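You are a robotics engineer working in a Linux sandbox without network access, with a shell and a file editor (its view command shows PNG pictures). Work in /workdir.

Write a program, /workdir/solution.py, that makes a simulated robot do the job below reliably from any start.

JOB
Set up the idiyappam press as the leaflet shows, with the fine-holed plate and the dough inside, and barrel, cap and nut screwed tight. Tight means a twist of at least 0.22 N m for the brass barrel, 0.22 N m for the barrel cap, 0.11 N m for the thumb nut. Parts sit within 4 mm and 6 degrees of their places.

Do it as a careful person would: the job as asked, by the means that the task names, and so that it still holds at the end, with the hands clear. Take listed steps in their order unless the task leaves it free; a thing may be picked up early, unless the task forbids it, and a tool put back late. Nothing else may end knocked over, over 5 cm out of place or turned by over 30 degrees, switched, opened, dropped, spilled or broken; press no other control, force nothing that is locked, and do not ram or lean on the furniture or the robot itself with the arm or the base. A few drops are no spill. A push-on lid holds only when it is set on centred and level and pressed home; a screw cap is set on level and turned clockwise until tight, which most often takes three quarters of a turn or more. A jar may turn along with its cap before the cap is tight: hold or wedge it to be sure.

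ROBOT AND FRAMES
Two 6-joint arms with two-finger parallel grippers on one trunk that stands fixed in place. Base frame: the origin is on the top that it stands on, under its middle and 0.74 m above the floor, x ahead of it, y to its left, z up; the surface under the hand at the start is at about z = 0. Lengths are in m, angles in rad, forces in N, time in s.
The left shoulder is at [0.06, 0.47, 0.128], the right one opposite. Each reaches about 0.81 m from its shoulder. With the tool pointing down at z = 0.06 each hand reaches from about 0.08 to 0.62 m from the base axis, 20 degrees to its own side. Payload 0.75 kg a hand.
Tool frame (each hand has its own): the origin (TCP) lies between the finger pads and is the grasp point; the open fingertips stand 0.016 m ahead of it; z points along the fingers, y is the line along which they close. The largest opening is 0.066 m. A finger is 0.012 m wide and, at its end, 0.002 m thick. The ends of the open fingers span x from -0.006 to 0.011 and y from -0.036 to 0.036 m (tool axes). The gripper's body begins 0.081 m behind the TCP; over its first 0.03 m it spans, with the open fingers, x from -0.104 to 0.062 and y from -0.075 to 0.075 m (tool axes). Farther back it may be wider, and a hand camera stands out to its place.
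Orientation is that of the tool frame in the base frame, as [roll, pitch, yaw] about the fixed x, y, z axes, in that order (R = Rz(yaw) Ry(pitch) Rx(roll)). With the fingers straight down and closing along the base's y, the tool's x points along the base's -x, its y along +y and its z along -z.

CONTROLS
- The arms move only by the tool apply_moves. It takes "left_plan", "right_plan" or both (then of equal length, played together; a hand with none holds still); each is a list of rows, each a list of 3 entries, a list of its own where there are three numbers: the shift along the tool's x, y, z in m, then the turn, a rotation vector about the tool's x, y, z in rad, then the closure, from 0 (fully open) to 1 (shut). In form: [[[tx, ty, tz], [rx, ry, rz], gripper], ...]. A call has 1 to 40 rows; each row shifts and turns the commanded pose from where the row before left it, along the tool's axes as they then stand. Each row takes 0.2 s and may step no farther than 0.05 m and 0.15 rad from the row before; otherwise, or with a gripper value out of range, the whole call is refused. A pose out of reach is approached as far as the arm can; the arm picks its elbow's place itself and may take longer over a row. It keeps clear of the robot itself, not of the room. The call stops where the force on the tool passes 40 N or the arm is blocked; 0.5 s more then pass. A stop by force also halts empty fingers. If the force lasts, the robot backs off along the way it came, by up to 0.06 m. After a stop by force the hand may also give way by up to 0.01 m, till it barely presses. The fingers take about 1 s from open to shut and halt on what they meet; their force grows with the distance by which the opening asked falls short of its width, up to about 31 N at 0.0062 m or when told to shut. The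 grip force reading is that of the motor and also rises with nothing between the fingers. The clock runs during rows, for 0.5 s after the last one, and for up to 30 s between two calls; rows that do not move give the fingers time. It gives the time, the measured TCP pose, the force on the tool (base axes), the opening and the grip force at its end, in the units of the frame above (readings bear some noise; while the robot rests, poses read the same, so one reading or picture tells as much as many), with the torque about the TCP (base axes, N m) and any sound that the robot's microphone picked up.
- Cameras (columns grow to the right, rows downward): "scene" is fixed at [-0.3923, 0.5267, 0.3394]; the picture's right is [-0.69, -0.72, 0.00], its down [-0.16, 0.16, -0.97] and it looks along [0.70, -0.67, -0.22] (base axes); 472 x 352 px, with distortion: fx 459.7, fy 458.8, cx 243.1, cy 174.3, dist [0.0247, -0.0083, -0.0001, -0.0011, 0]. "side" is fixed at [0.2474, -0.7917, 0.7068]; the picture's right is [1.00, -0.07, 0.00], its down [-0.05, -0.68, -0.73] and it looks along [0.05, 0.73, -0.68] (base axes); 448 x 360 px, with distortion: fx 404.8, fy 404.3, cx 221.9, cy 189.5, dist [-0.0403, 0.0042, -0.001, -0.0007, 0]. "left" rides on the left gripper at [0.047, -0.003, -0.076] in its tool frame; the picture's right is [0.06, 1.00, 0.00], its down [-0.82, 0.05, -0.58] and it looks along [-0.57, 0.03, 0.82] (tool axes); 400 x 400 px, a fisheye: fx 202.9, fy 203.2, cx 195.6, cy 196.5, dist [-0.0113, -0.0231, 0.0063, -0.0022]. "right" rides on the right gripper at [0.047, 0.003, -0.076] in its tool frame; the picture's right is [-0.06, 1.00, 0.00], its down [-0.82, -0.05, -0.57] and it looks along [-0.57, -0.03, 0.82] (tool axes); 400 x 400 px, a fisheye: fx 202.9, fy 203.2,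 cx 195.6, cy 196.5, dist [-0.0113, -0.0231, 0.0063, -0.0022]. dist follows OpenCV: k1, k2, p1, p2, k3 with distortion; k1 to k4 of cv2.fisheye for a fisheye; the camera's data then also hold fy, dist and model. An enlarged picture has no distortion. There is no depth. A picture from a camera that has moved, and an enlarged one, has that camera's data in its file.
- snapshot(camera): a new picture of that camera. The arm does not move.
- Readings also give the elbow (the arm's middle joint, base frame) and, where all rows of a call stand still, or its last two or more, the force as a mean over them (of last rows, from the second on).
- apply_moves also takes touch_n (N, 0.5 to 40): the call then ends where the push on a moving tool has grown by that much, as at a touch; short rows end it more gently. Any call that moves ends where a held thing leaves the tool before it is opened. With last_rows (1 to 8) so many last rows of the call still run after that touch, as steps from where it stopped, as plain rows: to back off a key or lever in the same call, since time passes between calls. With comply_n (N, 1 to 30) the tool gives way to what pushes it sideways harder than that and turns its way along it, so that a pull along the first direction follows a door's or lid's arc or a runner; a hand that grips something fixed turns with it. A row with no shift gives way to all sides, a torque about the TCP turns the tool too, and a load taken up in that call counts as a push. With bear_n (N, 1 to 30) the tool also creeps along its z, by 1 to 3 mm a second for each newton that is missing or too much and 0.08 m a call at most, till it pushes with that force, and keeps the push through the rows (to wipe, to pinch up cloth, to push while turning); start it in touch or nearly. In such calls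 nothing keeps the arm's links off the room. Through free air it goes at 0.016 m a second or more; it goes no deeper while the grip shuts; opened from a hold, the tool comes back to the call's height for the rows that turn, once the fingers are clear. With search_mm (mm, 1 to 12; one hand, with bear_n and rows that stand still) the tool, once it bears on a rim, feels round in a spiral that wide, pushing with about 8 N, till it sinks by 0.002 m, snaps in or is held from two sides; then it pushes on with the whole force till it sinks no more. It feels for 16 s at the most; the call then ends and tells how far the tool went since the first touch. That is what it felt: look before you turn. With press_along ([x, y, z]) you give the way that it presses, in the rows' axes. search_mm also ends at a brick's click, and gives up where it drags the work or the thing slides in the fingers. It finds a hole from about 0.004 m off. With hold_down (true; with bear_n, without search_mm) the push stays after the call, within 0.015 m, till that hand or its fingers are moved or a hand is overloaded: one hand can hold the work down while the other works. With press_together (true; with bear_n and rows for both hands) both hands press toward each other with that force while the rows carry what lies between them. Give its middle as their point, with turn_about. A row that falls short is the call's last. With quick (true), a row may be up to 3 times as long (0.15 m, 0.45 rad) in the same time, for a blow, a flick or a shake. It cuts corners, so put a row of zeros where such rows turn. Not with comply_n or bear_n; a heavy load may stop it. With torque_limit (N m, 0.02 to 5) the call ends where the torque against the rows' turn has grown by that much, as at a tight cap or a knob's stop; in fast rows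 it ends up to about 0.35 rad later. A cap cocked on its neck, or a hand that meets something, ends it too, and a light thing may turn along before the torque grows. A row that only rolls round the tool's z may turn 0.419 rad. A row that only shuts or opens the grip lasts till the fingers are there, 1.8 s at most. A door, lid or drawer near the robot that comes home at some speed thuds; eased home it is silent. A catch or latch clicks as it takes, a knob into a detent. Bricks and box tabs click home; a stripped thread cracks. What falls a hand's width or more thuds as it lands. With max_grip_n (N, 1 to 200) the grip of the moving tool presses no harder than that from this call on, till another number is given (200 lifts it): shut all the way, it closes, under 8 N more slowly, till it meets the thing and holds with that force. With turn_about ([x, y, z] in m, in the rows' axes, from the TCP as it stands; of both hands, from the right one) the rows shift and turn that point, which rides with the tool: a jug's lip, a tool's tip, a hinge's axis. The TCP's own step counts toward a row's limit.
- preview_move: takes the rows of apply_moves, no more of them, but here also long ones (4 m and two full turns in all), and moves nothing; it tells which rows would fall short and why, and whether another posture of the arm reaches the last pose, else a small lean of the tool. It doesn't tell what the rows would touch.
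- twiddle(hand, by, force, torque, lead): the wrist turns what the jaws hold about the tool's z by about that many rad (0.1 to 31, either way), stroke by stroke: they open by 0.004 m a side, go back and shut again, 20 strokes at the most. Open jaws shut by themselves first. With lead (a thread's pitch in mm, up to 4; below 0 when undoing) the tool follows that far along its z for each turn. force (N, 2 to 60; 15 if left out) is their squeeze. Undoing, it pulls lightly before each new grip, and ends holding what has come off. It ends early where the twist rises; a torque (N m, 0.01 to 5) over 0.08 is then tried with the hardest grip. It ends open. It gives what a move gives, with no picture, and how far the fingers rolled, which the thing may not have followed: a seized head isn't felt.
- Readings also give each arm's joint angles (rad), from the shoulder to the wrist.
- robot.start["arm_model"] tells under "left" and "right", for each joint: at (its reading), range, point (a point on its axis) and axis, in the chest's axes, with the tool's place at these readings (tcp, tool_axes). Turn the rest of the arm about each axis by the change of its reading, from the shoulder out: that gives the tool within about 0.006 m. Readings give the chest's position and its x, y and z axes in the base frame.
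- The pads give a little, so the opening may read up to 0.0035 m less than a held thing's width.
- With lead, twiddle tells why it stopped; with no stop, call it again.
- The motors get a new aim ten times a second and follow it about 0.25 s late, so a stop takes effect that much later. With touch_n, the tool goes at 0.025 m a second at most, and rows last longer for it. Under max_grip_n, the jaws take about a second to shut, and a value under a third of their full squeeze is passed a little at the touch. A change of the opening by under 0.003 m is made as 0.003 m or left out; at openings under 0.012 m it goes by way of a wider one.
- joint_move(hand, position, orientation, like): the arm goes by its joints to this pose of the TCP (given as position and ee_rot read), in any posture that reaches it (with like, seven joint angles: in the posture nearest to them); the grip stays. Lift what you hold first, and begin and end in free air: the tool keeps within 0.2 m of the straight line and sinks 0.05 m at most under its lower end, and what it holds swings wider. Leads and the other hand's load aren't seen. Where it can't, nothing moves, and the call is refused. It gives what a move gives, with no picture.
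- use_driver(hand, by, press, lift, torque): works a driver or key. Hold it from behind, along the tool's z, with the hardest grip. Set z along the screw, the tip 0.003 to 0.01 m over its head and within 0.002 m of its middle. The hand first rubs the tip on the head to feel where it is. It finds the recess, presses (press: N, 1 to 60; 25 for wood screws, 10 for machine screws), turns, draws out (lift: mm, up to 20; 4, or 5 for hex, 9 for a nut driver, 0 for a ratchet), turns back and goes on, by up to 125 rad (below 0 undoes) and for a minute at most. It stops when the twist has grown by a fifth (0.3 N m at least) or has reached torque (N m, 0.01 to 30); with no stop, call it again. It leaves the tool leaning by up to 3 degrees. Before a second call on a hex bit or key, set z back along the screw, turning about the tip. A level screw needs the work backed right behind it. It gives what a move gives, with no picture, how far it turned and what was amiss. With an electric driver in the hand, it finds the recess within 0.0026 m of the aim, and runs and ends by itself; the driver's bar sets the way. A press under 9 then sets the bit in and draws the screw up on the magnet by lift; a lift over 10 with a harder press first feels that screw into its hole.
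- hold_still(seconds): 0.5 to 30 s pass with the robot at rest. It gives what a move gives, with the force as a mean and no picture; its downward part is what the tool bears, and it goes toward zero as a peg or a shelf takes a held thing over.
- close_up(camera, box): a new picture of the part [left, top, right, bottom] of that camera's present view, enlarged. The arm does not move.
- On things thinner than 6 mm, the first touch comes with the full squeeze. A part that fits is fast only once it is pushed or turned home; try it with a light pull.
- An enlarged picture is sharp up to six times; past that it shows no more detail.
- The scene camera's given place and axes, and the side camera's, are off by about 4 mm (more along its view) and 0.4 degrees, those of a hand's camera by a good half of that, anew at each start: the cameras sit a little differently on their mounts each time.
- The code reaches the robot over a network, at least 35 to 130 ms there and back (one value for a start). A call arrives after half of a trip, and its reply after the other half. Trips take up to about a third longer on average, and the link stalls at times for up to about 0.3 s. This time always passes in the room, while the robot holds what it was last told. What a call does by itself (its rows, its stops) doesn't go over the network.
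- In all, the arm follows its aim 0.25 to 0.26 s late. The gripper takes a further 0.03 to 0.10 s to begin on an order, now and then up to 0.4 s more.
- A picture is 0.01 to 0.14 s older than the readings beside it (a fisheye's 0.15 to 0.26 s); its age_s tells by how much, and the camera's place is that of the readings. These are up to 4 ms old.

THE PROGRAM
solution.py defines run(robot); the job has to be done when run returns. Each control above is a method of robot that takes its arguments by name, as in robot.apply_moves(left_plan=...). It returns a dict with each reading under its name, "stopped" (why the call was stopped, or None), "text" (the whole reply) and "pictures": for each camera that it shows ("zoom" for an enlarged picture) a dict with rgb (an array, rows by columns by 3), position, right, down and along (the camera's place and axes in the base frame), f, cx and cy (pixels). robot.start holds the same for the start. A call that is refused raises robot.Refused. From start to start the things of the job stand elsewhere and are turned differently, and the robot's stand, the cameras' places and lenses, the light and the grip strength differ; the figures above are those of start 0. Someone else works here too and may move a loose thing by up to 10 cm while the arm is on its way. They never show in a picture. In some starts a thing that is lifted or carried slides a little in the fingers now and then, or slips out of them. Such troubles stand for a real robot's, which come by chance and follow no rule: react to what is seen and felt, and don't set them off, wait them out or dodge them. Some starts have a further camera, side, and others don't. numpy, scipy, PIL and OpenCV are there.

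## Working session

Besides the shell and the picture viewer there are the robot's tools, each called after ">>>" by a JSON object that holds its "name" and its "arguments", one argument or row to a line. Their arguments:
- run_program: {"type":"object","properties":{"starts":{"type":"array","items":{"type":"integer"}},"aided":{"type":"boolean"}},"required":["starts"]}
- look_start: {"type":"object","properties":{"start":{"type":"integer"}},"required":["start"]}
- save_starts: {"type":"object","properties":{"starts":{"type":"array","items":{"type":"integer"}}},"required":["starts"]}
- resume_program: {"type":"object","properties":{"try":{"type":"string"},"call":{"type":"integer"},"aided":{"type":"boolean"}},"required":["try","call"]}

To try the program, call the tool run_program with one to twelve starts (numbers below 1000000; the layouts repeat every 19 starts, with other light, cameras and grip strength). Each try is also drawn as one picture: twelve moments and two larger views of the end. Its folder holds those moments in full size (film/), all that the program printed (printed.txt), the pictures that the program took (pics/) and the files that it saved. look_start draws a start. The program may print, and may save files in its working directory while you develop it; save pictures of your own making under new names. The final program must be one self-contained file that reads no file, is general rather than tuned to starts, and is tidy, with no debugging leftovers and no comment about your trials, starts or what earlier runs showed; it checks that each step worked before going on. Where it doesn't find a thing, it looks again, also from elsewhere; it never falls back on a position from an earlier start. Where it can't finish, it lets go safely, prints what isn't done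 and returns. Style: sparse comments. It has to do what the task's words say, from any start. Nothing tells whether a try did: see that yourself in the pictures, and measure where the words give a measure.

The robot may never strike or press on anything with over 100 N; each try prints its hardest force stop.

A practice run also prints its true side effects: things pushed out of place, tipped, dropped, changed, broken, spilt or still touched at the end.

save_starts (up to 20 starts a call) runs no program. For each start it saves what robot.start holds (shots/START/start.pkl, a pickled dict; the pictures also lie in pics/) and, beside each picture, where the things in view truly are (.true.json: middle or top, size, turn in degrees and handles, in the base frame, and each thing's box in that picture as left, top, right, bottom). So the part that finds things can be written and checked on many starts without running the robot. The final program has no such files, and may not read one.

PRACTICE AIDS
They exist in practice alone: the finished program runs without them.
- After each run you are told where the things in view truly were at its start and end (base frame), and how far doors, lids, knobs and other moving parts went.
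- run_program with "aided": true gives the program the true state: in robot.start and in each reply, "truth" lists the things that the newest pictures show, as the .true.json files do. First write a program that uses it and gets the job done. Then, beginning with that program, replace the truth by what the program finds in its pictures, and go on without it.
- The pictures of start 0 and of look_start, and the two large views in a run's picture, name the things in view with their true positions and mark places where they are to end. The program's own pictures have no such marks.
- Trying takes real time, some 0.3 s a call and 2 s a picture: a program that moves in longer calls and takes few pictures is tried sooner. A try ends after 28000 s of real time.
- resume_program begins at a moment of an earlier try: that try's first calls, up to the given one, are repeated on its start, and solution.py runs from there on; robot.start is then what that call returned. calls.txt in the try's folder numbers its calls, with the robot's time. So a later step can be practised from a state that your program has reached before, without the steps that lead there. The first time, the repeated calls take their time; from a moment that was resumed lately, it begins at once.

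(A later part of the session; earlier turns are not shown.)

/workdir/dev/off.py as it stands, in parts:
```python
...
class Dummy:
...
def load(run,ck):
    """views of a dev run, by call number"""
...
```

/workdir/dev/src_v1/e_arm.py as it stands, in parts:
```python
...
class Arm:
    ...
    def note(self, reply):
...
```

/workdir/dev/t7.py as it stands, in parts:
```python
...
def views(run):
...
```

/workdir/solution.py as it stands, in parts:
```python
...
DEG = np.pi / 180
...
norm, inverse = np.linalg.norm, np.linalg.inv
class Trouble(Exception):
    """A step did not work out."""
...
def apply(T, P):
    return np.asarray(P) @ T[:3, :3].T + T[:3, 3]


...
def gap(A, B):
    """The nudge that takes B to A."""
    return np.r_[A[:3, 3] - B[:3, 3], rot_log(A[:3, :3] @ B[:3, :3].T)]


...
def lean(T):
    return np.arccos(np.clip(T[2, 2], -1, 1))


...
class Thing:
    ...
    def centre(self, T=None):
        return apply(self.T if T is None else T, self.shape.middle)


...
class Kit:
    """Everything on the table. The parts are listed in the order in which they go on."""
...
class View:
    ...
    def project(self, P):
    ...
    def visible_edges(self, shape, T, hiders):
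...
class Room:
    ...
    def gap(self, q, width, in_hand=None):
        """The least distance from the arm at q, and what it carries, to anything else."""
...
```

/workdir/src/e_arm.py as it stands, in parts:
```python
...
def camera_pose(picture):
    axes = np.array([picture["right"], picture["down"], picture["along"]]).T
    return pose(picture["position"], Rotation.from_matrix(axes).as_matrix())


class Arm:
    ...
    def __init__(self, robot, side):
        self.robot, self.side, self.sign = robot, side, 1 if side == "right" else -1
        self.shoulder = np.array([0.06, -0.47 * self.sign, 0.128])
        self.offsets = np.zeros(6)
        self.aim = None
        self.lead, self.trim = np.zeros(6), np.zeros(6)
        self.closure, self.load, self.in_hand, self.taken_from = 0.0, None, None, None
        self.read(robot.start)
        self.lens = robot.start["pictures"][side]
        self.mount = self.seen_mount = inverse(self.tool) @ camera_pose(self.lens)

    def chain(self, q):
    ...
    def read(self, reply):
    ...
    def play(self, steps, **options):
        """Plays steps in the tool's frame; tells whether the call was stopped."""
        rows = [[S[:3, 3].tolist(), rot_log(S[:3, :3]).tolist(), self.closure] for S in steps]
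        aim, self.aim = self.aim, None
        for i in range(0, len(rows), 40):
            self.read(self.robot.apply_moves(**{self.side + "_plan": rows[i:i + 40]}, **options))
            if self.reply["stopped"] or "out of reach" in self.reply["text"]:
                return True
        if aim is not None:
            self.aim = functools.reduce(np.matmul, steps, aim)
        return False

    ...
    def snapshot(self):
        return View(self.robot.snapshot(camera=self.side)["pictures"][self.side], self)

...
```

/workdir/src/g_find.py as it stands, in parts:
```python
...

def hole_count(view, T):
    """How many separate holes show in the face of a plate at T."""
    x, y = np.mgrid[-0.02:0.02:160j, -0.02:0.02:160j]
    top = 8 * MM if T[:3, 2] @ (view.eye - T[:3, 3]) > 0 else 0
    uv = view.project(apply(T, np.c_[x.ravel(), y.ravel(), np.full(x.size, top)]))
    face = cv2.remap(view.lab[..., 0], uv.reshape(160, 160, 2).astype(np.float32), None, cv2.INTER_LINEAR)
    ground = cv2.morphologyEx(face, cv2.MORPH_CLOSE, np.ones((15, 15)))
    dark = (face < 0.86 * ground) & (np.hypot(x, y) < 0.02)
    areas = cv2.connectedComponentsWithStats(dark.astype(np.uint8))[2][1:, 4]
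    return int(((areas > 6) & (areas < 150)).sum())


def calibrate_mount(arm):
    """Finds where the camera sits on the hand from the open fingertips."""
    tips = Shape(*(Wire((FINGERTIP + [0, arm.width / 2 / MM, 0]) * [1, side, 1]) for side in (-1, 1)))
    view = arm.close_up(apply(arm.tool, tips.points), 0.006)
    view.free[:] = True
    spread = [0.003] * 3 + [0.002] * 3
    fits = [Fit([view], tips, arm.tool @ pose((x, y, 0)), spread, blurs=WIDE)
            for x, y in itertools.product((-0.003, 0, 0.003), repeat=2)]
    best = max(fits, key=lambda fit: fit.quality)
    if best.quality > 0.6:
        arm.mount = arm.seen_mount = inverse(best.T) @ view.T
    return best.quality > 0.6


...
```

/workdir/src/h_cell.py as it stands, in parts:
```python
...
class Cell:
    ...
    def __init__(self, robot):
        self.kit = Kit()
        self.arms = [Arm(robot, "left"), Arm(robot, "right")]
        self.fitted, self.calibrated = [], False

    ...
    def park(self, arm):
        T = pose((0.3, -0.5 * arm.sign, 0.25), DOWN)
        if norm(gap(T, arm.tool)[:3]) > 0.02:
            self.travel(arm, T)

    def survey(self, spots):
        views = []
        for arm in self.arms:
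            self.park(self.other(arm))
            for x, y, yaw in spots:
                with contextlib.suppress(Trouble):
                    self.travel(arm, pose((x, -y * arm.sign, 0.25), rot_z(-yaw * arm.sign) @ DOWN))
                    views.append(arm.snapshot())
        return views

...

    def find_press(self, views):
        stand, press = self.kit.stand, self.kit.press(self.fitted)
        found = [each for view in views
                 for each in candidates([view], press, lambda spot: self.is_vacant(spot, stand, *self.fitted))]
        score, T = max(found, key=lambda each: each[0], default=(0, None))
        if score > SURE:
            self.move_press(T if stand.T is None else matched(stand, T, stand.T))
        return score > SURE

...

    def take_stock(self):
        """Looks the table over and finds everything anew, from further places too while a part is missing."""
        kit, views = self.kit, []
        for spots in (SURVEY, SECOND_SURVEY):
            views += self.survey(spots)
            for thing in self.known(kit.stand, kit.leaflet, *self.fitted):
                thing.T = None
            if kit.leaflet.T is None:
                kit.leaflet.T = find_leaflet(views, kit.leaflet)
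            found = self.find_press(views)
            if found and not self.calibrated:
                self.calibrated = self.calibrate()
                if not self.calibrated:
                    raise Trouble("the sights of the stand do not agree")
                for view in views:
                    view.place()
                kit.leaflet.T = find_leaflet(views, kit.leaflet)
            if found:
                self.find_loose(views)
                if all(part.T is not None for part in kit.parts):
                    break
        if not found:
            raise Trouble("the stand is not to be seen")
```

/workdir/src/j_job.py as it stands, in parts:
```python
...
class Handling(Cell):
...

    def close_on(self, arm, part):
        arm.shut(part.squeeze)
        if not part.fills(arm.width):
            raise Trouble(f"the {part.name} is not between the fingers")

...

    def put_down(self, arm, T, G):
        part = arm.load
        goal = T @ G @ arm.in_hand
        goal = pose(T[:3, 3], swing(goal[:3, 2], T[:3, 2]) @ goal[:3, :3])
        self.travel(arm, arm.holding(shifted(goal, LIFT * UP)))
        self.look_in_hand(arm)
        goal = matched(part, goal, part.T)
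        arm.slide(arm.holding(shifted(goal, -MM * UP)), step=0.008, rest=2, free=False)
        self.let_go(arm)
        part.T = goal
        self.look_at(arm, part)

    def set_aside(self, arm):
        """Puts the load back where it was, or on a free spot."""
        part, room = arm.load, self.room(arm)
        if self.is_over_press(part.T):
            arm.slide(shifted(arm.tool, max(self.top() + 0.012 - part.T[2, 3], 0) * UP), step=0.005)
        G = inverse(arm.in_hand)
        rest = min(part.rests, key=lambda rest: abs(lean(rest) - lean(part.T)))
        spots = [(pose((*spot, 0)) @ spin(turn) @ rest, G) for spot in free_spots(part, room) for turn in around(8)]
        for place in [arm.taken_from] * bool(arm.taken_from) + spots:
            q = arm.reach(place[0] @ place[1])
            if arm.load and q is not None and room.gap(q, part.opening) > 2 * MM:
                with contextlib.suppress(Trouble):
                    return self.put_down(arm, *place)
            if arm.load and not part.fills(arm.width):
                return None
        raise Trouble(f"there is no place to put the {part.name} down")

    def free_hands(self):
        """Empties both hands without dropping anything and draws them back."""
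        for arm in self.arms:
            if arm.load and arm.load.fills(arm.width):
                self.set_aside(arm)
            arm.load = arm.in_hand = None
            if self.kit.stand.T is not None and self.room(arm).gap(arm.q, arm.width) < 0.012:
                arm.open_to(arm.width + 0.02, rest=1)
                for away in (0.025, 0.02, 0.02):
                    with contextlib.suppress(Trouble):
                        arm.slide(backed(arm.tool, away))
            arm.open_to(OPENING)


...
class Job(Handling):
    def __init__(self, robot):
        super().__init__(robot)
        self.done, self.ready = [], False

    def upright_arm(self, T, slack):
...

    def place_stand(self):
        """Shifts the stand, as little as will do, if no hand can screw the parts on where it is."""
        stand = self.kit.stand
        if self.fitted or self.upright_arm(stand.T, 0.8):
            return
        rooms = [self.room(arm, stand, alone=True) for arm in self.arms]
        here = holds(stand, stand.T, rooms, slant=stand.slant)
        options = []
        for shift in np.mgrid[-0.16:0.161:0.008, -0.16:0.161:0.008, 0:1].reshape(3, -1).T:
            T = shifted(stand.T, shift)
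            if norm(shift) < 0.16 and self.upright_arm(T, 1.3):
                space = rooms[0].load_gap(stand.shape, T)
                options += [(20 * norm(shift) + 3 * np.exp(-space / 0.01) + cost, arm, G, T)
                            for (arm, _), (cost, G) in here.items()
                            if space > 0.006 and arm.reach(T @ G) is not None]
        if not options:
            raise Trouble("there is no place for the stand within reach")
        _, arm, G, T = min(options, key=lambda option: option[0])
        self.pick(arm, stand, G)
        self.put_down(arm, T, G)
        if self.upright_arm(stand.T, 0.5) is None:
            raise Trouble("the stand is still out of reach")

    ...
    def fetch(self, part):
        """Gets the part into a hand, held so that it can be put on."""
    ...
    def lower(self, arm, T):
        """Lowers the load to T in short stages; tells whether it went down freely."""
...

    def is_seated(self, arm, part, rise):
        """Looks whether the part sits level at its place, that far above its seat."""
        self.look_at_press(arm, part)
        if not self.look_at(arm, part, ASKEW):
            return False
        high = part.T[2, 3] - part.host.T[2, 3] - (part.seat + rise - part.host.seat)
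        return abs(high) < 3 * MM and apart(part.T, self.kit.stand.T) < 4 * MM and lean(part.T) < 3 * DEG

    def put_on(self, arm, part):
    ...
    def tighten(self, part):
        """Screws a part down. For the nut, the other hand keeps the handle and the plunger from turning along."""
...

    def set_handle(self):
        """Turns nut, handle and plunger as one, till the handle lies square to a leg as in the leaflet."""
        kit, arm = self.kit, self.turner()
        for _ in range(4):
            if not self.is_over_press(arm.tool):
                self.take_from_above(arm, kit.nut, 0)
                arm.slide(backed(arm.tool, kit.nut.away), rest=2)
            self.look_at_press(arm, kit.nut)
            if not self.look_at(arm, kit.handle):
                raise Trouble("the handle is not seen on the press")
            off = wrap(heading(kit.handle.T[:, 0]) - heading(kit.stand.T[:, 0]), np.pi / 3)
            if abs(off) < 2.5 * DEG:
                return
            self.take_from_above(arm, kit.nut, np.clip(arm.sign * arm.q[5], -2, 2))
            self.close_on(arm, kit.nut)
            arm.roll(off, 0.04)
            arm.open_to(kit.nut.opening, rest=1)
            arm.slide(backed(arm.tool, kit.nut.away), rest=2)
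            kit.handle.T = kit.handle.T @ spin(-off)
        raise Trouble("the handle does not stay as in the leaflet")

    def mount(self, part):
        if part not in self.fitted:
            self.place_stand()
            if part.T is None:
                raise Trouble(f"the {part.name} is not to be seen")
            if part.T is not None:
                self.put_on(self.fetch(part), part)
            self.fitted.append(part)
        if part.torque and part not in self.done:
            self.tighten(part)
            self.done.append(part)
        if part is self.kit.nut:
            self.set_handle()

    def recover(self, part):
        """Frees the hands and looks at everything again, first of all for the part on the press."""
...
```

```bash
cd /workdir && cat dev/build.py dev/o_dev.py dev/off.py dev/o_x.py dev/mont.py; ls runs shots/0 shots/0/pics runs/036*
```

```text
import sys,glob
s=''.join(open(f).read() for f in sorted(glob.glob('/workdir/src/*.py')))
for f in sys.argv[1:]: s+='\n\n'+open(f).read()
open('/workdir/solution.py','w').write(s); compile(s,'solution.py','exec'); print(len(s.split('\n')),'lines')
import pickle, os, time, traceback, glob
np.set_printoptions(suppress=True,linewidth=200,precision=2)
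NM={'stand':'press stand','plate rest':'plate rest','barrel':'brass barrel','cap':'barrel cap','plunger':'brass plunger','nut':'thumb nut','handle':'cross handle','dough':'dough roll','fine-holed plate':'fine-holed plate','leaflet':'leaflet','saucer':'steel saucer'}
def true_pose(t):
    T=pose(t['centre'],rot_z(t['yaw']*DEG)@rot_y((t.get('tilt') or 0)*DEG)); return T@pose((0,0,-t['size'][2]/2))
class Log:
    def __init__(s,robot,n=0): s.r=robot; s.n=n; s.log=[]; s.start=robot.start; s.Refused=robot.Refused; s.truth={}; s._add('start',{},robot.start)
    def _add(s,n,k,r):
        d={a:b for a,b in r.items() if a!='pictures'}; d['pictures']={}; d['call']=s.n
        for t in r.get('truth') or []: s.truth[t['name']]=t
        for c,p in r.get('pictures',{}).items():
            f=sorted((x for x in os.listdir('pics') if x.endswith('_'+c+'.png')),key=lambda x:int(x.split('_')[0]))
            d['pictures'][c]=dict({a:b for a,b in p.items() if a!='rgb'},file=f[-1] if f else None); p['file']=f[-1] if f else None
        s.log.append((n,k,d))
    def __getattr__(s,n):
        if n.startswith('__'): raise AttributeError(n)
        def f(**k):
            s.n+=1
            try: r=getattr(s.r,n)(**k)
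            except s.Refused as e: print('REFUSED',n,e); raise
            s._add(n,k,r); return r
        return f
    def save(s): pickle.dump(s.log,open('log.pkl','wb'))
RB=None
def state(J):
    K=J.kit; ix=lambda t:None if t is None else K.things.index(t)
    return dict(T=[t.T for t in K.things],fitted=[ix(t) for t in J.fitted],n=RB.n,time=RB.log[-1][2].get('time_s'),
        arms=[dict({k:v for k,v in a.__dict__.items() if k not in('robot','load','reply')},load=ix(a.load),reply={k:v for k,v in a.reply.items() if k!='pictures'}) for a in J.arms])
def ckpt(J,name):
    pickle.dump(state(J),open(f'ck_{RB.n}.pkl','wb')); print(f'-- {name}: call {RB.n}, t {J.arms[0].reply["time_s"]:.0f}/{J.arms[1].reply["time_s"]:.0f}')
def restore(cls,robot,path):
    s=pickle.load(open(path,'rb')); robot.n=s['n']; robot.start=dict(robot.start,**{k:v for a in s['arms'] for k,v in a['reply'].items() if k not in robot.start}); robot.start['pictures']={a['side']:a['lens'] for a in s['arms']}
    J=cls(robot); K=J.kit
    for t,T in zip(K.things,s['T']): t.T=T
    J.fitted=[K.things[i] for i in s['fitted']]
    for a,d in zip(J.arms,s['arms']): a.__dict__.update(d); a.load=None if d['load'] is None else K.things[d['load']]
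    return J
def errs(J,only=None):
    out=[]
    for t in J.kit.things:
        if only and t not in only: continue
        if t.name in NM and NM[t.name] in RB.truth:
            if t.T is None: out.append(t.name+' NONE'); continue
            W=RB.truth[NM[t.name]]; out.append(f'{t.name[:7]} {((t.centre()-W["centre"])*1e3).round().astype(int)}')
    return ' '.join(out)
def overlay(v,items,name=None,k=1):
    im=cv2.resize(v.rgb[:,:,::-1].copy(),None,fx=k,fy=k,interpolation=cv2.INTER_CUBIC)
    for i,(shape,T) in enumerate(items):
        X=v.visible_edges(shape,T,[h for j,h in enumerate(items) if j!=i])[0]
        for u in v.project(apply(T,X)):
            u=np.round((u+0.5)*k-0.5).astype(int); im[u[1],u[0]]=(255,0,255); im[u[1],u[0]+1]=(255,255,0)
    if name: cv2.imwrite(name,im)
    return im
def run(robot):
    global RB
    RB=Log(robot)
    try: go(RB)
    except Exception: print(traceback.format_exc()[-1200:])
    finally: RB.save()
IMS=[]
def note(kind,*a):
    if kind in('look','hand','press'):
        v,t,f=a; d=gap(f.T,t.T); W=RB.truth.get(NM.get(t.name)); e='' if W is None else ((t.centre(f.T)-W['centre'])*1e3).round(1)
        print(f' {kind} {t.name[:7]} q{f.quality:.2f} d',(d*[1e3,1e3,1e3,57,57,57]).round(1),'err',e,f'#{RB.n}')
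        overlay(v,[(t.shape,f.T)],f'v{RB.n:03d}_{kind}.png')
    elif kind=='grip':
        arm,t,T=a; print(' grip miss',(gap(T,arm.tool)*[1e3,1e3,1e3,57,57,57]).round(1))
    elif kind=='hop':
        arm,t,G,stop=a; print('hop',t.name,arm.side,'tilt',round(np.arccos(np.clip(-G[2,2],-1,1))/DEG),None if stop is None else (stop[0][:2,3],round(lean(stop[0])/DEG)))
    else: print(kind,*a)
def rd(arm):
    r=arm.reply; s=arm.side; return f"F{np.array(r[s+'_ft_force'])} M{np.array(r[s+'_moment'])} w{arm.width*1e3:.1f} g{r[s+'_grip_force']} stop={r['stopped']}"
def tr(name):
    t=RB.truth[name]; return f"{name} {t['centre']} yaw {t['yaw']} tilt {t['tilt']}"
def extra(r):
    return ' | '.join(l for l in r['text'].split('\n') if not l.startswith(('left_','right_','chest','time_s')))[:400]
import sys,glob,pickle,json,time; sys.path.insert(0,'/workdir/dev')
for _f in sorted(glob.glob('/workdir/src/*.py')): exec(compile(open(_f).read(),_f,'exec'))
from mont import mont
np.set_printoptions(suppress=True,linewidth=200,precision=2)
SURVEYS=['010_start19']+sorted(f.split('/')[-1] for f in glob.glob('/workdir/runs/011_*'))
def pic(run,p): return dict(p,rgb=cv2.imread(f'/workdir/runs/{run}/pics/'+p['file'])[:,:,::-1].copy())
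class Fake:
    def __init__(s,run):
        s.log=pickle.load(open(f'/workdir/runs/{run}/log.pkl','rb')); s.start=dict(s.log[0][2]); s.start['pictures']={c:pic(run,p) for c,p in s.start['pictures'].items()}
def survey(run):
    rb=Fake(run); A={h:Arm(rb,h) for h in('left','right')}; rec,truth=pickle.load(open(f'/workdir/runs/{run}/rec.pkl','rb')); V={}
    for h,kind,q,w,p in rec:
        a=A[h]; a.q=q; a.width=w; V.setdefault(kind,[]).append(View(pic(run,list(p.values())[0]),a))
    return rb,A,V,truth
def true_pose(t):
    T=pose(t['centre'],rot_z(t['yaw']*DEG)@rot_y((t.get('tilt') or 0)*DEG)); return T@pose((0,0,-t['size'][2]/2))
def draw(v,items,k=2,mask=True):
    im=v.rgb[:,:,::-1].copy()
    if mask:
        e=cv2.morphologyEx(v.free.astype(np.uint8),cv2.MORPH_GRADIENT,np.ones((2,2),np.uint8))>0; im[e]=(0,200,0)
    im=cv2.resize(im,None,fx=k,fy=k,interpolation=cv2.INTER_CUBIC)
    for shape,T in items:
        X=v.visible_edges(shape,T,[])[0]
        for u in v.project(apply(T,X)):
            u=np.round((u+0.5)*k-0.5).astype(int); im[u[1],u[0]]=(255,0,255); im[u[1],u[0]+1]=(255,255,0)
    return im
class Dummy:
    def __init__(s,start): s.start=start
def load(run,ck):
    """views of a dev run, by call number"""
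    s=pickle.load(open('/workdir/runs/'+ck,'rb')); log=pickle.load(open(f'/workdir/runs/{run}/log.pkl','rb')); A={}
    for d in s['arms']:
        a=Arm.__new__(Arm); a.__dict__.update(d); a.load=None; A[d['side']]=a
    V={}
    for n,k,r in log:
        for h,a in A.items():
            if h+'_position' in r: a.note(r)
        if n in('close_up','snapshot'): V[r['call']]=View(pic(run,list(r['pictures'].values())[0]),A[k['camera']])
    K=Kit()
    for t,T in zip(K.things,s['T']): t.T=T
    return V,K,A,log
NM={'stand':'press stand','plate rest':'plate rest','barrel':'brass barrel','cap':'barrel cap','plunger':'brass plunger','nut':'thumb nut','handle':'cross handle','dough':'dough roll','fine-holed plate':'fine-holed plate','leaflet':'leaflet','saucer':'steel saucer'}
def layout(s):
    T={}
    for f in glob.glob(f'/workdir/shots/{s}/pics/*.true.json'):
        for t in json.load(open(f))['things']: T[t['name']]=t
    if s==10: T=pickle.load(open('/workdir/runs/011_start29/rec.pkl','rb'))[1]
    J=Job(Dummy(pickle.load(open(f'/workdir/shots/{s}/start.pkl','rb')))); K=J.kit
    for t in K.things:
        if t.name in NM: t.T=true_pose(T[NM[t.name]])
    for t,n in zip(K.spares,('slotted plate','star plate')): t.T=true_pose(T[n])
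    for a in J.arms: a.q=a.reach(pose((0.3,-0.5*a.sign,0.25),DOWN)); a.tool=a.tool_at(a.q)
    return J
def note(*a): pass
def topview(J,extra=(),k=600):
    im=np.full((int(0.85*k),int(1.2*k),3),255,np.uint8); px=lambda p:(int((0.6-p[1])*k),int((0.75-p[0])*k))
    for t in J.known():
        for p in apply(t.T,t.shape.points): cv2.circle(im,px(p),1,(0,140,200) if t.colour=='brass' else (90,90,90),-1)
    for a in J.arms:
        cv2.circle(im,px(a.shoulder),5,(0,0,0),-1); cv2.circle(im,px(a.shoulder),int(0.5*k),(200,200,200),1)
    for p,c in extra: cv2.circle(im,px(p),3,c,-1)
    return im
def job_at(ck):
    s=pickle.load(open('/workdir/runs/'+ck,'rb')); J=Job(Dummy(pickle.load(open('/workdir/shots/0/start.pkl','rb')))); K=J.kit
    for t,T in zip(K.things,s['T']): t.T=T
    J.fitted=[K.things[i] for i in s['fitted']]
    for a,d in zip(J.arms,s['arms']): a.__dict__.update(d); a.load=None if d['load'] is None else K.things[d['load']]
    return J
def axial(J,arm,part,q6=0.0):
    J.park(J.other(arm)); arm.open_to(part.opening)
    opts=[(abs(q[5]-q6),i,G) for i,a in enumerate(around(24)) if (q:=arm.reach(part.T@(G:=part.grip(a,0)))) is not None]
    G=min(opts)[2]; J.travel(arm,backed(part.T@G,0.04))
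    for d in (0.02,0):
        b=part.T; J.look_at(arm,part); part.T=matched(part,part.T,b); arm.slide(backed(part.T@G,d),rest=2)
    arm.settle(part.T@G,0.7*MM); note('grip',arm,part,part.T@G); return G
def tw(arm,**k):
    q0=arm.q; z0=arm.tool[2,3]; t0=arm.reply['time_s']; arm.note(RB.twiddle(hand=arm.side,**k)); arm.aim=None
    print('twiddle',k,extra(arm.reply),rd(arm),'dq6 %.2f dz %.1f dt %.0f'%(arm.q[5]-q0[5],(arm.tool[2,3]-z0)*1e3,arm.reply['time_s']-t0)); arm.snapshot()
def over(J,arm,part,host):
    K=J.kit; T,look=J.hover(arm,part); J.travel(arm,look); J.look_in_hand(arm); S=K.stand.T; J.look_at(arm,K.stand); D=K.stand.T@inverse(S); T=D@T
    for p in J.fitted: p.T=D@p.T
    J.look_at(arm,host,[0.002,0.002,0.002,0.01,0.01,0.2]); c=apply(host.T,host.length*UP); T[:2,3]=c[:2]
    tool=T@inverse(arm.in_hand); rise=J.top()+0.006-part.seat
    arm.settle(shifted(tool,rise*UP),0.5*MM); print('hover miss',gap(T,part.T)*[1e3,1e3,1e3,57,57,57],rd(arm)); ckpt(J,'hover')
    return T
def down(arm,T,h):
    part=arm.load; arm.slide(shifted(T,h*UP)@inverse(arm.in_hand),step=0.002,rest=2,free=False); print('down to %.1f: at'%(h*1e3),gap(part.T,T)[:3]*1e3,rd(arm))
import sys,cv2,numpy as np
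def mont(files,out,cols=3,scale=1.0,label=True):
    ims=[]
    for f in files:
        im=cv2.imread(f) if isinstance(f,str) else f
        im=cv2.resize(im,None,fx=scale,fy=scale,interpolation=cv2.INTER_CUBIC if scale>1 else cv2.INTER_AREA)
        if label and isinstance(f,str): cv2.putText(im,f.split('/')[-1][:-4],(2,12),0,0.45,(0,255,0),1)
        ims.append(im)
    h=max(i.shape[0] for i in ims); w=max(i.shape[1] for i in ims)
    rows=(len(ims)+cols-1)//cols
    M=np.zeros((rows*h,cols*w,3),np.uint8)
    for k,i in enumerate(ims): M[k//cols*h:k//cols*h+i.shape[0],k%cols*w:k%cols*w+i.shape[1]]=i
    cv2.imwrite(out,M)
if __name__=='__main__':
    mont(sys.argv[4:],sys.argv[1],int(sys.argv[2]),float(sys.argv[3]))
runs:
002_start0
003_start0
004_start0
005_start0
005_start8
006_start0
007_start0
008_start0
009_start0
009_start8
010_start19
011_start20
011_start22
011_start23
011_start24
011_start26
011_start29
011_start30
011_start34
011_start37
012_start0
013_start0
014_start0
015_start0
016_start0
017_start0
018_start0
019_start0
020_start0
021_start0
022_start0
023_start0
024_start0
025_start0
026_start0
027_start0
028_start0
029_start0
030_start0
031_start0
032_start0
033_start0
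034_start0
035_start0
036_start0

runs/036_start0:
c241.png
c246.png
c255.png
c259.png
c268.png
c274.png
c280.png
calls.txt
film
film.png
log.pkl
pics
printed.txt
solution.py

shots/0:
pics
start.pkl

shots/0/pics:
000_left.json
000_left.png
000_left.true.json
000_right.json
000_right.png
000_right.true.json
000_scene.json
000_scene.png
000_scene.true.json
000_side.json
000_side.png
000_side.true.json
```

```bash
cd /workdir && ls pics start0/pics && python3 -c "
import json
d=json.load(open('shots/0/pics/000_side.true.json'))
for k,v in d.items():
    if k!='things': print(k,v)
for t in d['things']: print({k:v for k,v in t.items() if k!='box'})
"; ls runs/00[2-9]*/ | head -60
```

```text
pics:

start0/pics:
000_left.json
000_left.png
000_right.json
000_right.png
000_scene.json
000_scene.png
000_side.json
000_side.png
time_s 0.0
{'name': 'press stand', 'centre': [0.288, -0.08, 0.036], 'size': [0.16, 0.16, 0.072], 'yaw': -119.0, 'tilt': 0, 'foot_top_z': [0.0, 0.072]}
{'name': 'fine-holed plate', 'centre': [0.416, 0.177, 0.026], 'size': [0.046, 0.046, 0.008], 'yaw': -92.0, 'tilt': 0, 'foot_top_z': [0.022, 0.03]}
{'name': 'dough roll', 'centre': [0.211, 0.283, 0.027], 'size': [0.039, 0.039, 0.045], 'yaw': -58.0, 'tilt': 0, 'foot_top_z': [0.004, 0.049]}
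{'name': 'brass plunger', 'centre': [0.253, -0.29, 0.053], 'size': [0.041, 0.041, 0.105], 'yaw': 158.0, 'tilt': 0, 'foot_top_z': [0.0, 0.105]}
{'name': 'cross handle', 'centre': [0.437, -0.178, 0.008], 'size': [0.14, 0.024, 0.016], 'yaw': -89.0, 'tilt': 0, 'foot_top_z': [0.0, 0.016]}
{'name': 'brass barrel', 'centre': [0.24, 0.124, 0.029], 'size': [0.063, 0.063, 0.08], 'yaw': 37.0, 'tilt': 97, 'foot_top_z': [-0.007, 0.065]}
{'name': 'barrel cap', 'centre': [0.287, -0.397, 0.012], 'size': [0.057, 0.057, 0.024], 'yaw': 59.0, 'tilt': 0, 'foot_top_z': [0.0, 0.024]}
{'name': 'thumb nut', 'centre': [0.536, -0.312, 0.01], 'size': [0.028, 0.028, 0.019], 'yaw': -102.0, 'tilt': 0, 'foot_top_z': [0.0, 0.019]}
{'name': 'slotted plate', 'centre': [0.413, 0.097, 0.026], 'size': [0.046, 0.046, 0.008], 'yaw': -62.0, 'tilt': 0, 'foot_top_z': [0.022, 0.03]}
{'name': 'plate rest', 'centre': [0.416, 0.177, 0.011], 'size': [0.235, 0.06, 0.022], 'yaw': -92.0, 'tilt': 0, 'foot_top_z': [0.0, 0.022]}
{'name': 'star plate', 'centre': [0.418, 0.257, 0.026], 'size': [0.046, 0.046, 0.008], 'yaw': -92.0, 'tilt': 0, 'foot_top_z': [0.022, 0.03]}
{'name': 'leaflet', 'centre': [0.645, -0.022, 0.133], 'size': [0.42, 0.193, 0.265], 'yaw': -84.0, 'tilt': 0, 'foot_top_z': [0.0, 0.265]}
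{'name': 'steel saucer', 'centre': [0.211, 0.283, 0.006], 'size': [0.096, 0.094, 0.011], 'yaw': -58.0, 'tilt': 0, 'foot_top_z': [0.0, 0.011]}
runs/002_start0/:
calls.txt
film
film.png
pics
printed.txt
solution.py

runs/003_start0/:
calls.txt
film
film.png
pics
printed.txt
solution.py

runs/004_start0/:
calls.txt
film
film.png
pics
printed.txt
solution.py

runs/005_start0/:
calls.txt
film
film.png
log.pkl
pics
printed.txt
solution.py

runs/005_start8/:
calls.txt
film
film.png
log.pkl
pics
printed.txt
solution.py

runs/006_start0/:
calls.txt
film
film.png
pics
printed.txt
solution.py

runs/007_start0/:
calls.txt
film
film.png
log.pkl
pics
printed.txt
solution.py

runs/008_start0/:
```

View /workdir/start0/pics/000_side.png

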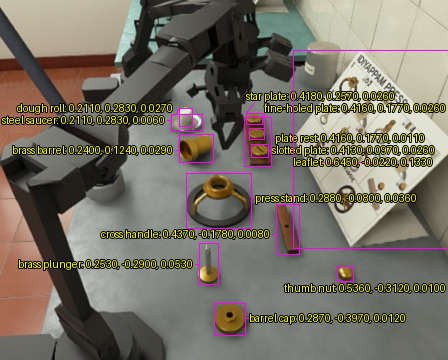

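```bash
cd /workdir && ls runs/002_start0/pics runs/003_start0/pics runs/004_start0/pics runs/006_start0/pics runs/008_start0/pics | head -120; cat runs/003_start0/solution.py | head -60
```

```text
runs/002_start0/pics:
000_left.json
000_left.png
000_right.json
000_right.png
000_scene.json
000_scene.png
000_side.json
000_side.png
001_zoom.json
001_zoom.png
002_zoom.json
002_zoom.png
003_zoom.json
003_zoom.png
004_zoom.json
004_zoom.png
005_zoom.json
005_zoom.png
006_zoom.json
006_zoom.png
007_zoom.json
007_zoom.png
008_zoom.json
008_zoom.png

runs/003_start0/pics:
000_left.json
000_left.png
000_right.json
000_right.png
000_scene.json
000_scene.png
000_side.json
000_side.png
002_zoom.json
002_zoom.png
003_zoom.json
003_zoom.png
004_zoom.json
004_zoom.png
005_zoom.json
005_zoom.png
006_zoom.json
006_zoom.png
007_zoom.json
007_zoom.png
008_zoom.json
008_zoom.png
009_zoom.json
009_zoom.png
010_zoom.json
010_zoom.png
011_zoom.json
011_zoom.png
012_zoom.json
012_zoom.png
013_zoom.json
013_zoom.png
014_zoom.json
014_zoom.png
015_zoom.json
015_zoom.png
016_zoom.json
016_zoom.png
017_zoom.json
017_zoom.png
018_zoom.json
018_zoom.png
019_zoom.json
019_zoom.png

runs/004_start0/pics:
000_left.json
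000_left.png
000_right.json
000_right.png
000_scene.json
000_scene.png
000_side.json
000_side.png
071_right.json
071_right.png
072_zoom.json
072_zoom.png
073_zoom.json
073_zoom.png
074_zoom.json
074_zoom.png
075_zoom.json
075_zoom.png
076_zoom.json
076_zoom.png
077_zoom.json
077_zoom.png
078_zoom.json
078_zoom.png
079_zoom.json
079_zoom.png
080_zoom.json
080_zoom.png
081_zoom.json
081_zoom.png
082_zoom.json
082_zoom.png

runs/006_start0/pics:
000_left.json
000_left.png
000_right.json
000_right.png
000_scene.json
000_scene.png
000_side.json
000_side.png

runs/008_start0/pics:
000_left.json
000_left.png
000_right.json
import numpy as np
def run(robot):
    r=robot.apply_moves(left_plan=[[[0,0.01,-0.04],[0,0,0],0]]*4)
    print(r['text'], r['pictures'].keys())
    for b in [[20,100,100,160],[60,100,140,160],[120,95,200,155],[35,145,115,205],[110,135,190,195],[60,175,140,235],[130,165,210,225],
              [190,185,270,245],[120,228,200,288],[270,168,350,228],[20,215,100,275],[35,265,115,325]]:
        robot.close_up(camera='scene',box=b)
    for b in [[180,170,255,230],[170,235,245,295],[195,290,270,350],[260,200,335,260],[305,240,380,300],[165,115,240,175]]:
        robot.close_up(camera='side',box=b)
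```

```bash
cd /workdir && python3 dev/mont.py /tmp/m.png 2 1.0 runs/004_start0/pics/07[2-5]_zoom.png && python3 -c "
import cv2; print(cv2.imread('/tmp/m.png').shape)"
```

```text
(800, 800, 3)
```

View /tmp/m.png

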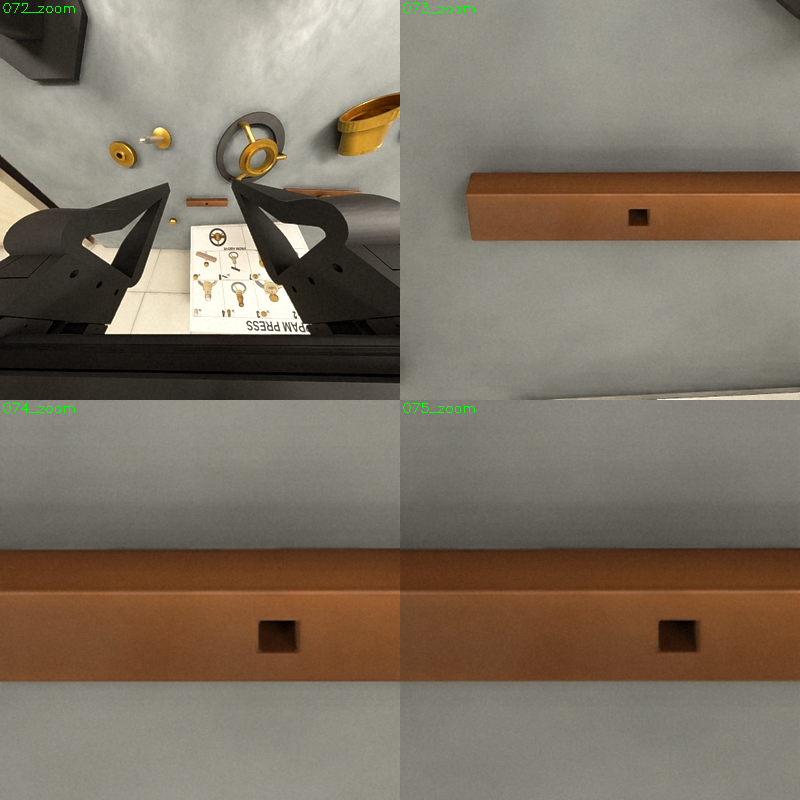

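```bash
cd /workdir && python3 dev/mont.py /tmp/m.png 4 0.7 runs/002_start0/pics/00[1-8]_zoom.png && python3 -c "
import cv2; print(cv2.imread('/tmp/m.png').shape)"
```

```text
(560, 1320, 3)
```

View /tmp/m.png

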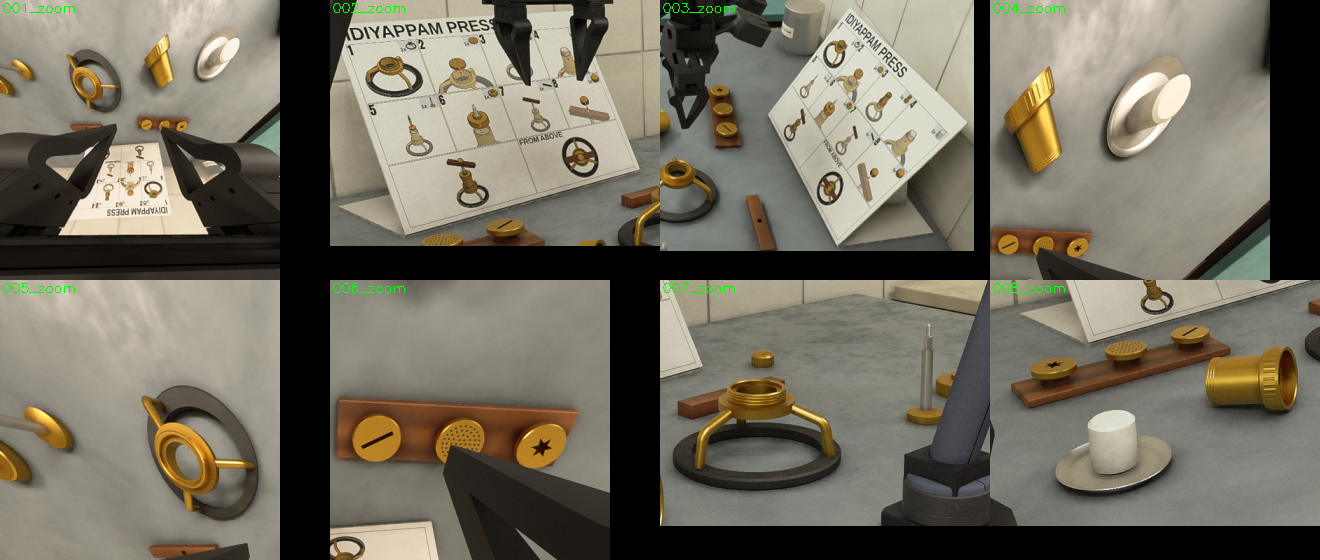

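```bash
cd /workdir && python3 - <<'EOF'
import re
def sub(f,a,b,n=1):
    s=open(f).read(); assert s.count(a)>=1,(f,a); open(f,'w').write(s.replace(a,b) if n==0 else s.replace(a,b,n))
sub('src/j_job.py','''        self.done, self.ready = [], False
''','''        self.to_do, self.tight = list(self.kit.parts), []
''')
sub('src/j_job.py','''            if part.T is not None:
                self.put_on(self.fetch(part), part)
            self.fitted.append(part)
        if part.torque and part not in self.done:
            self.tighten(part)
            self.done.append(part)
''','''            self.put_on(self.fetch(part), part)
            self.fitted.append(part)
        if part.torque and part not in self.tight:
            self.tighten(part)
            self.tight.append(part)
''')
s=open('src/j_job.py').read()
i=s.index('def run(robot):')
s=s[:i].rstrip('\n')+'''

    def work(self):
        """Mounts the parts in their order. After a trouble it looks at everything again and goes on from there."""
        troubles, tries = (Trouble, self.robot.Refused), 0
        while self.to_do and tries < 5:
            try:
                if tries or not self.calibrated:
                    self.recover(self.to_do[0])
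                self.mount(self.to_do[0])
                self.to_do.pop(0)
                tries = 0
            except troubles as trouble:
                print(f"Trouble: {trouble}.")
                tries += 1
        with contextlib.suppress(*troubles):
            self.free_hands()
        for arm in self.arms:
            with contextlib.suppress(*troubles):
                self.park(arm)


def run(robot):
    job = Job(robot)
    job.work()
    print("Not done: " + ", ".join(part.name for part in job.to_do) + "." if job.to_do else "The press is set up.")
'''
open('src/j_job.py','w').write(s)
sub('src/h_cell.py','''        self.kit = Kit()
''','''        self.robot, self.kit = robot, Kit()
''')
sub('src/h_cell.py','''                    views.append(arm.snapshot())
''','''                    if arm.seen_mount is None:
                        calibrate_mount(arm)
                    views.append(arm.snapshot())
            if arm.seen_mount is None:
                raise Trouble(f"the {arm.side} camera does not show the fingertips")
''')
sub('src/e_arm.py','''        self.mount = self.seen_mount = inverse(self.tool) @ camera_pose(self.lens)
''','''        self.mount, self.seen_mount = inverse(self.tool) @ camera_pose(self.lens), None
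''')
sub('src/g_find.py','''        arm.mount = arm.seen_mount = inverse(best.T) @ view.T
    return best.quality > 0.6
''','''        arm.mount = arm.seen_mount = inverse(best.T) @ view.T
''')
sub('dev/off.py','a.note(r)','a.read(r)')
EOF
cat > dev/o_dev.py <<'EOF'
import pickle, os, time, traceback, glob
np.set_printoptions(suppress=True,linewidth=200,precision=2)
NM={'stand':'press stand','plate rest':'plate rest','barrel':'brass barrel','cap':'barrel cap','plunger':'brass plunger','nut':'thumb nut','handle':'cross handle','dough':'dough roll','fine-holed plate':'fine-holed plate','leaflet':'leaflet','saucer':'steel saucer'}
RESUME=None; RB=None; LOGF=None; DEPTH=[0]; JOB=None
class Log:
    def __init__(s,robot,n=0): s.r=robot; s.n=n; s.log=[]; s.start=robot.start; s.Refused=robot.Refused; s.truth={}; s.t=0; s._add('start',{},robot.start)
    def _add(s,n,k,r):
        d={a:b for a,b in r.items() if a!='pictures'}; d['pictures']={}; d['call']=s.n; s.t=r.get('time_s',s.t)
        for t in r.get('truth') or []: s.truth[t['name']]=t
        for c,p in r.get('pictures',{}).items():
            f=sorted((x for x in os.listdir('pics') if x.endswith('_'+c+'.png')),key=lambda x:int(x.split('_')[0]))
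            d['pictures'][c]=dict({a:b for a,b in p.items() if a!='rgb'},file=f[-1] if f else None); p['file']=f[-1] if f else None
        s.log.append((n,k,d))
        if r.get('stopped') or 'out of reach' in r.get('text','') or any(w in r.get('text','').lower() for w in('sound','heard')): say('!!',extra(r))
    def __getattr__(s,n):
        if n.startswith('__'): raise AttributeError(n)
        def f(**k):
            s.n+=1
            try: r=getattr(s.r,n)(**k)
            except s.Refused as e: say('REFUSED',n,e); raise
            s._add(n,k,r); return r
        return f
    def save(s): pickle.dump(s.log,open('log.pkl','wb'))
def say(*a):
    if LOGF: print(f'{RB.n:4d} {RB.t:4.0f} '+' '*DEPTH[0],*a,file=LOGF,flush=True)
def state(J):
    K=J.kit; ix=lambda t:None if t is None else K.things.index(t)
    return dict(T=[t.T for t in K.things],n=RB.n,calibrated=J.calibrated,lists={k:[ix(t) for t in getattr(J,k)] for k in('fitted','to_do','tight')},
        arms=[dict({k:v for k,v in a.__dict__.items() if k not in('robot','load','reply')},load=ix(a.load),reply={k:v for k,v in a.reply.items() if k!='pictures'}) for a in J.arms])
def ckpt(J,name):
    pickle.dump(state(J),open(f'ck_{RB.n}.pkl','wb')); say(f'== {name}: ck_{RB.n}')
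def restore(cls,robot,path):
    s=pickle.load(open(path,'rb')); robot.n=s['n']; robot.start=dict(robot.start,**{k:v for a in s['arms'] for k,v in a['reply'].items() if k not in robot.start}); robot.start['pictures']={a['side']:a['lens'] for a in s['arms']}
    J=cls(robot); K=J.kit
    for t,T in zip(K.things,s['T']): t.T=T
    for k,v in s['lists'].items(): setattr(J,k,[K.things[i] for i in v])
    J.calibrated=s['calibrated']
    for a,d in zip(J.arms,s['arms']): a.__dict__.update(d); a.load=None if d['load'] is None else K.things[d['load']]
    return J
def errs(J,only=None):
    out=[]
    for t in J.kit.things:
        if only and t not in only: continue
        if t.T is None: out.append(t.name[:7]+' NONE'); continue
        if t.name in NM and NM[t.name] in RB.truth:
            W=RB.truth[NM[t.name]]; out.append(f'{t.name[:7]} {((t.centre()-W["centre"])*1e3).round().astype(int)}')
        else: out.append(f'{t.name[:7]} {(t.centre()*1e3).round().astype(int)}')
    return ' '.join(out)
def overlay(v,items,name=None,k=1):
    im=cv2.resize(v.rgb[:,:,::-1].copy(),None,fx=k,fy=k,interpolation=cv2.INTER_CUBIC)
    for i,(shape,T) in enumerate(items):
        X=v.visible_edges(shape,T,[h for j,h in enumerate(items) if j!=i])[0]
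        for u in v.project(apply(T,X)) if len(X) else []:
            u=np.round((u+0.5)*k-0.5).astype(int); im[u[1],u[0]]=(255,0,255); im[u[1],u[0]+1]=(255,255,0)
    if name: cv2.imwrite(name,im)
    return im
def rd(arm):
    r=arm.reply; s=arm.side; return f"F{np.array(r[s+'_ft_force'])} M{np.array(r[s+'_moment'])} w{arm.width*1e3:.1f} g{r[s+'_grip_force']} stop={r['stopped']}"
def tr(name):
    t=RB.truth.get(NM.get(name,name)); return '' if t is None else f"true {t['centre']} yaw {t['yaw']} tilt {t['tilt']}"
def extra(r):
    return ' | '.join(l for l in r['text'].split('\n') if not l.startswith(('left_','right_','chest','time_s')))[:400]
SC=np.array([1e3,1e3,1e3,57.3,57.3,57.3])
def brief(x):
    if isinstance(x,Arm): return x.side
    if isinstance(x,Thing): return x.name[:7]
    if isinstance(x,np.ndarray) and x.shape==(4,4): return f'{(x[:3,3]*1e3).round().astype(int)}L{lean(x)/DEG:.0f}'.replace('  ',' ')
    if isinstance(x,(float,np.floating)): return f'{x:.3f}'
    if isinstance(x,(tuple,list)): return '('+','.join(map(brief,x[:4]))+')'
    if isinstance(x,(dict,Room,View)): return '.'
    return str(x)
_best_fit=best_fit
def best_fit(views,shape,guess,*a,**k):
    f=_best_fit(views,shape,guess,*a,**k); t=next((t for t in JOB.kit.things if t.shape is shape),JOB.kit.dough); W=RB.truth.get(NM.get(t.name))
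    say(f'fit {t.name[:7]} q{f.quality:.2f} d',(gap(f.T,guess)*SC).round(1),'at',(f.T[:3,3]*1e3).round(1),f'L{lean(f.T)/DEG:.1f}','' if W is None else f'err {((t.centre(f.T)-W["centre"])*1e3).round(1)}')
    overlay(views[0],[(shape,f.T)],f'v{RB.n:04d}.jpg'); return f
def traced(owner,name,after=None,before=None):
    g=getattr(owner,name) if owner else globals()[name]
    def f(*a,**k):
        shown=a[1:] if owner and owner is not Arm else a
        if before: before(*a)
        say(name,*[brief(x) for x in shown]); DEPTH[0]+=1; t=time.process_time()
        try: r=g(*a,**k)
        except Trouble as e: say('x',e); raise
        finally: DEPTH[0]-=1
        t=time.process_time()-t
        if r is not None or after: say('->',name,'' if r is None else brief(r),after(*a) if after else '')
        return r
    if owner: setattr(owner,name,f)
    else: globals()[name]=f
for _n in('put_down','set_aside','free_hands','pick','put_on','insert','is_seated','set_handle','place_stand','calibrate','find_press'):
    traced(Job,_n)
traced(Job,'recover',before=lambda J,p:ckpt(J,'recover'))
traced(Job,'take_stock',lambda J:errs(J))
traced(Job,'mount',lambda J,p:tr(p.name),lambda J,p:ckpt(J,'mount '+p.name))
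traced(Job,'tighten',lambda J,p:tr(p.name),lambda J,p:ckpt(J,'tighten '+p.name))
traced(Job,'close_on',lambda J,a,p:f'w{a.width*1e3:.1f}')
traced(Job,'stroke',lambda J,a,p,*_:tr(p.name)+f' z{a.tool[2,3]*1e3:.1f}')
traced(Job,'lower',lambda J,a,T:f'left {(gap(a.load.T,T)*SC).round(1)}')
traced(None,'hole_count')
_next_hop=next_hop
def next_hop(part,*a,**k):
    arm,G,stop=r=_next_hop(part,*a,**k); say('hop',part.name[:7],arm.side,'tilt',round(np.arccos(np.clip(-G[2,2],-1,1))/DEG),None if stop is None else brief(stop[0])); return r
def go(J):
    J.work(); print('left to do:',[p.name for p in J.to_do],f'calls {RB.n} t {RB.t:.0f} cpu {time.process_time():.0f}')
def run(robot):
    global RB,LOGF,JOB
    RB=Log(robot); LOGF=open('log.txt','w')
    try:
        JOB=restore(Job,RB,RESUME) if RESUME else Job(RB)
        go(JOB)
    except Exception: print(traceback.format_exc()[-1200:])
    finally: RB.save()
EOF
cat >> dev/off.py <<'EOF'
def job_at(ck):
    s=pickle.load(open('/workdir/runs/'+ck,'rb')); J=Job(Dummy(pickle.load(open('/workdir/shots/0/start.pkl','rb')))); K=J.kit
    for t,T in zip(K.things,s['T']): t.T=T
    for k,v in s['lists'].items(): setattr(J,k,[K.things[i] for i in v])
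    for a,d in zip(J.arms,s['arms']): a.__dict__.update(d); a.load=None if d['load'] is None else K.things[d['load']]
    return J
EOF
python3 dev/build.py dev/o_dev.py && python3 -m pyflakes solution.py 2>&1 | head
```

```text
1818 lines
python3.13: No module named pyflakes
```

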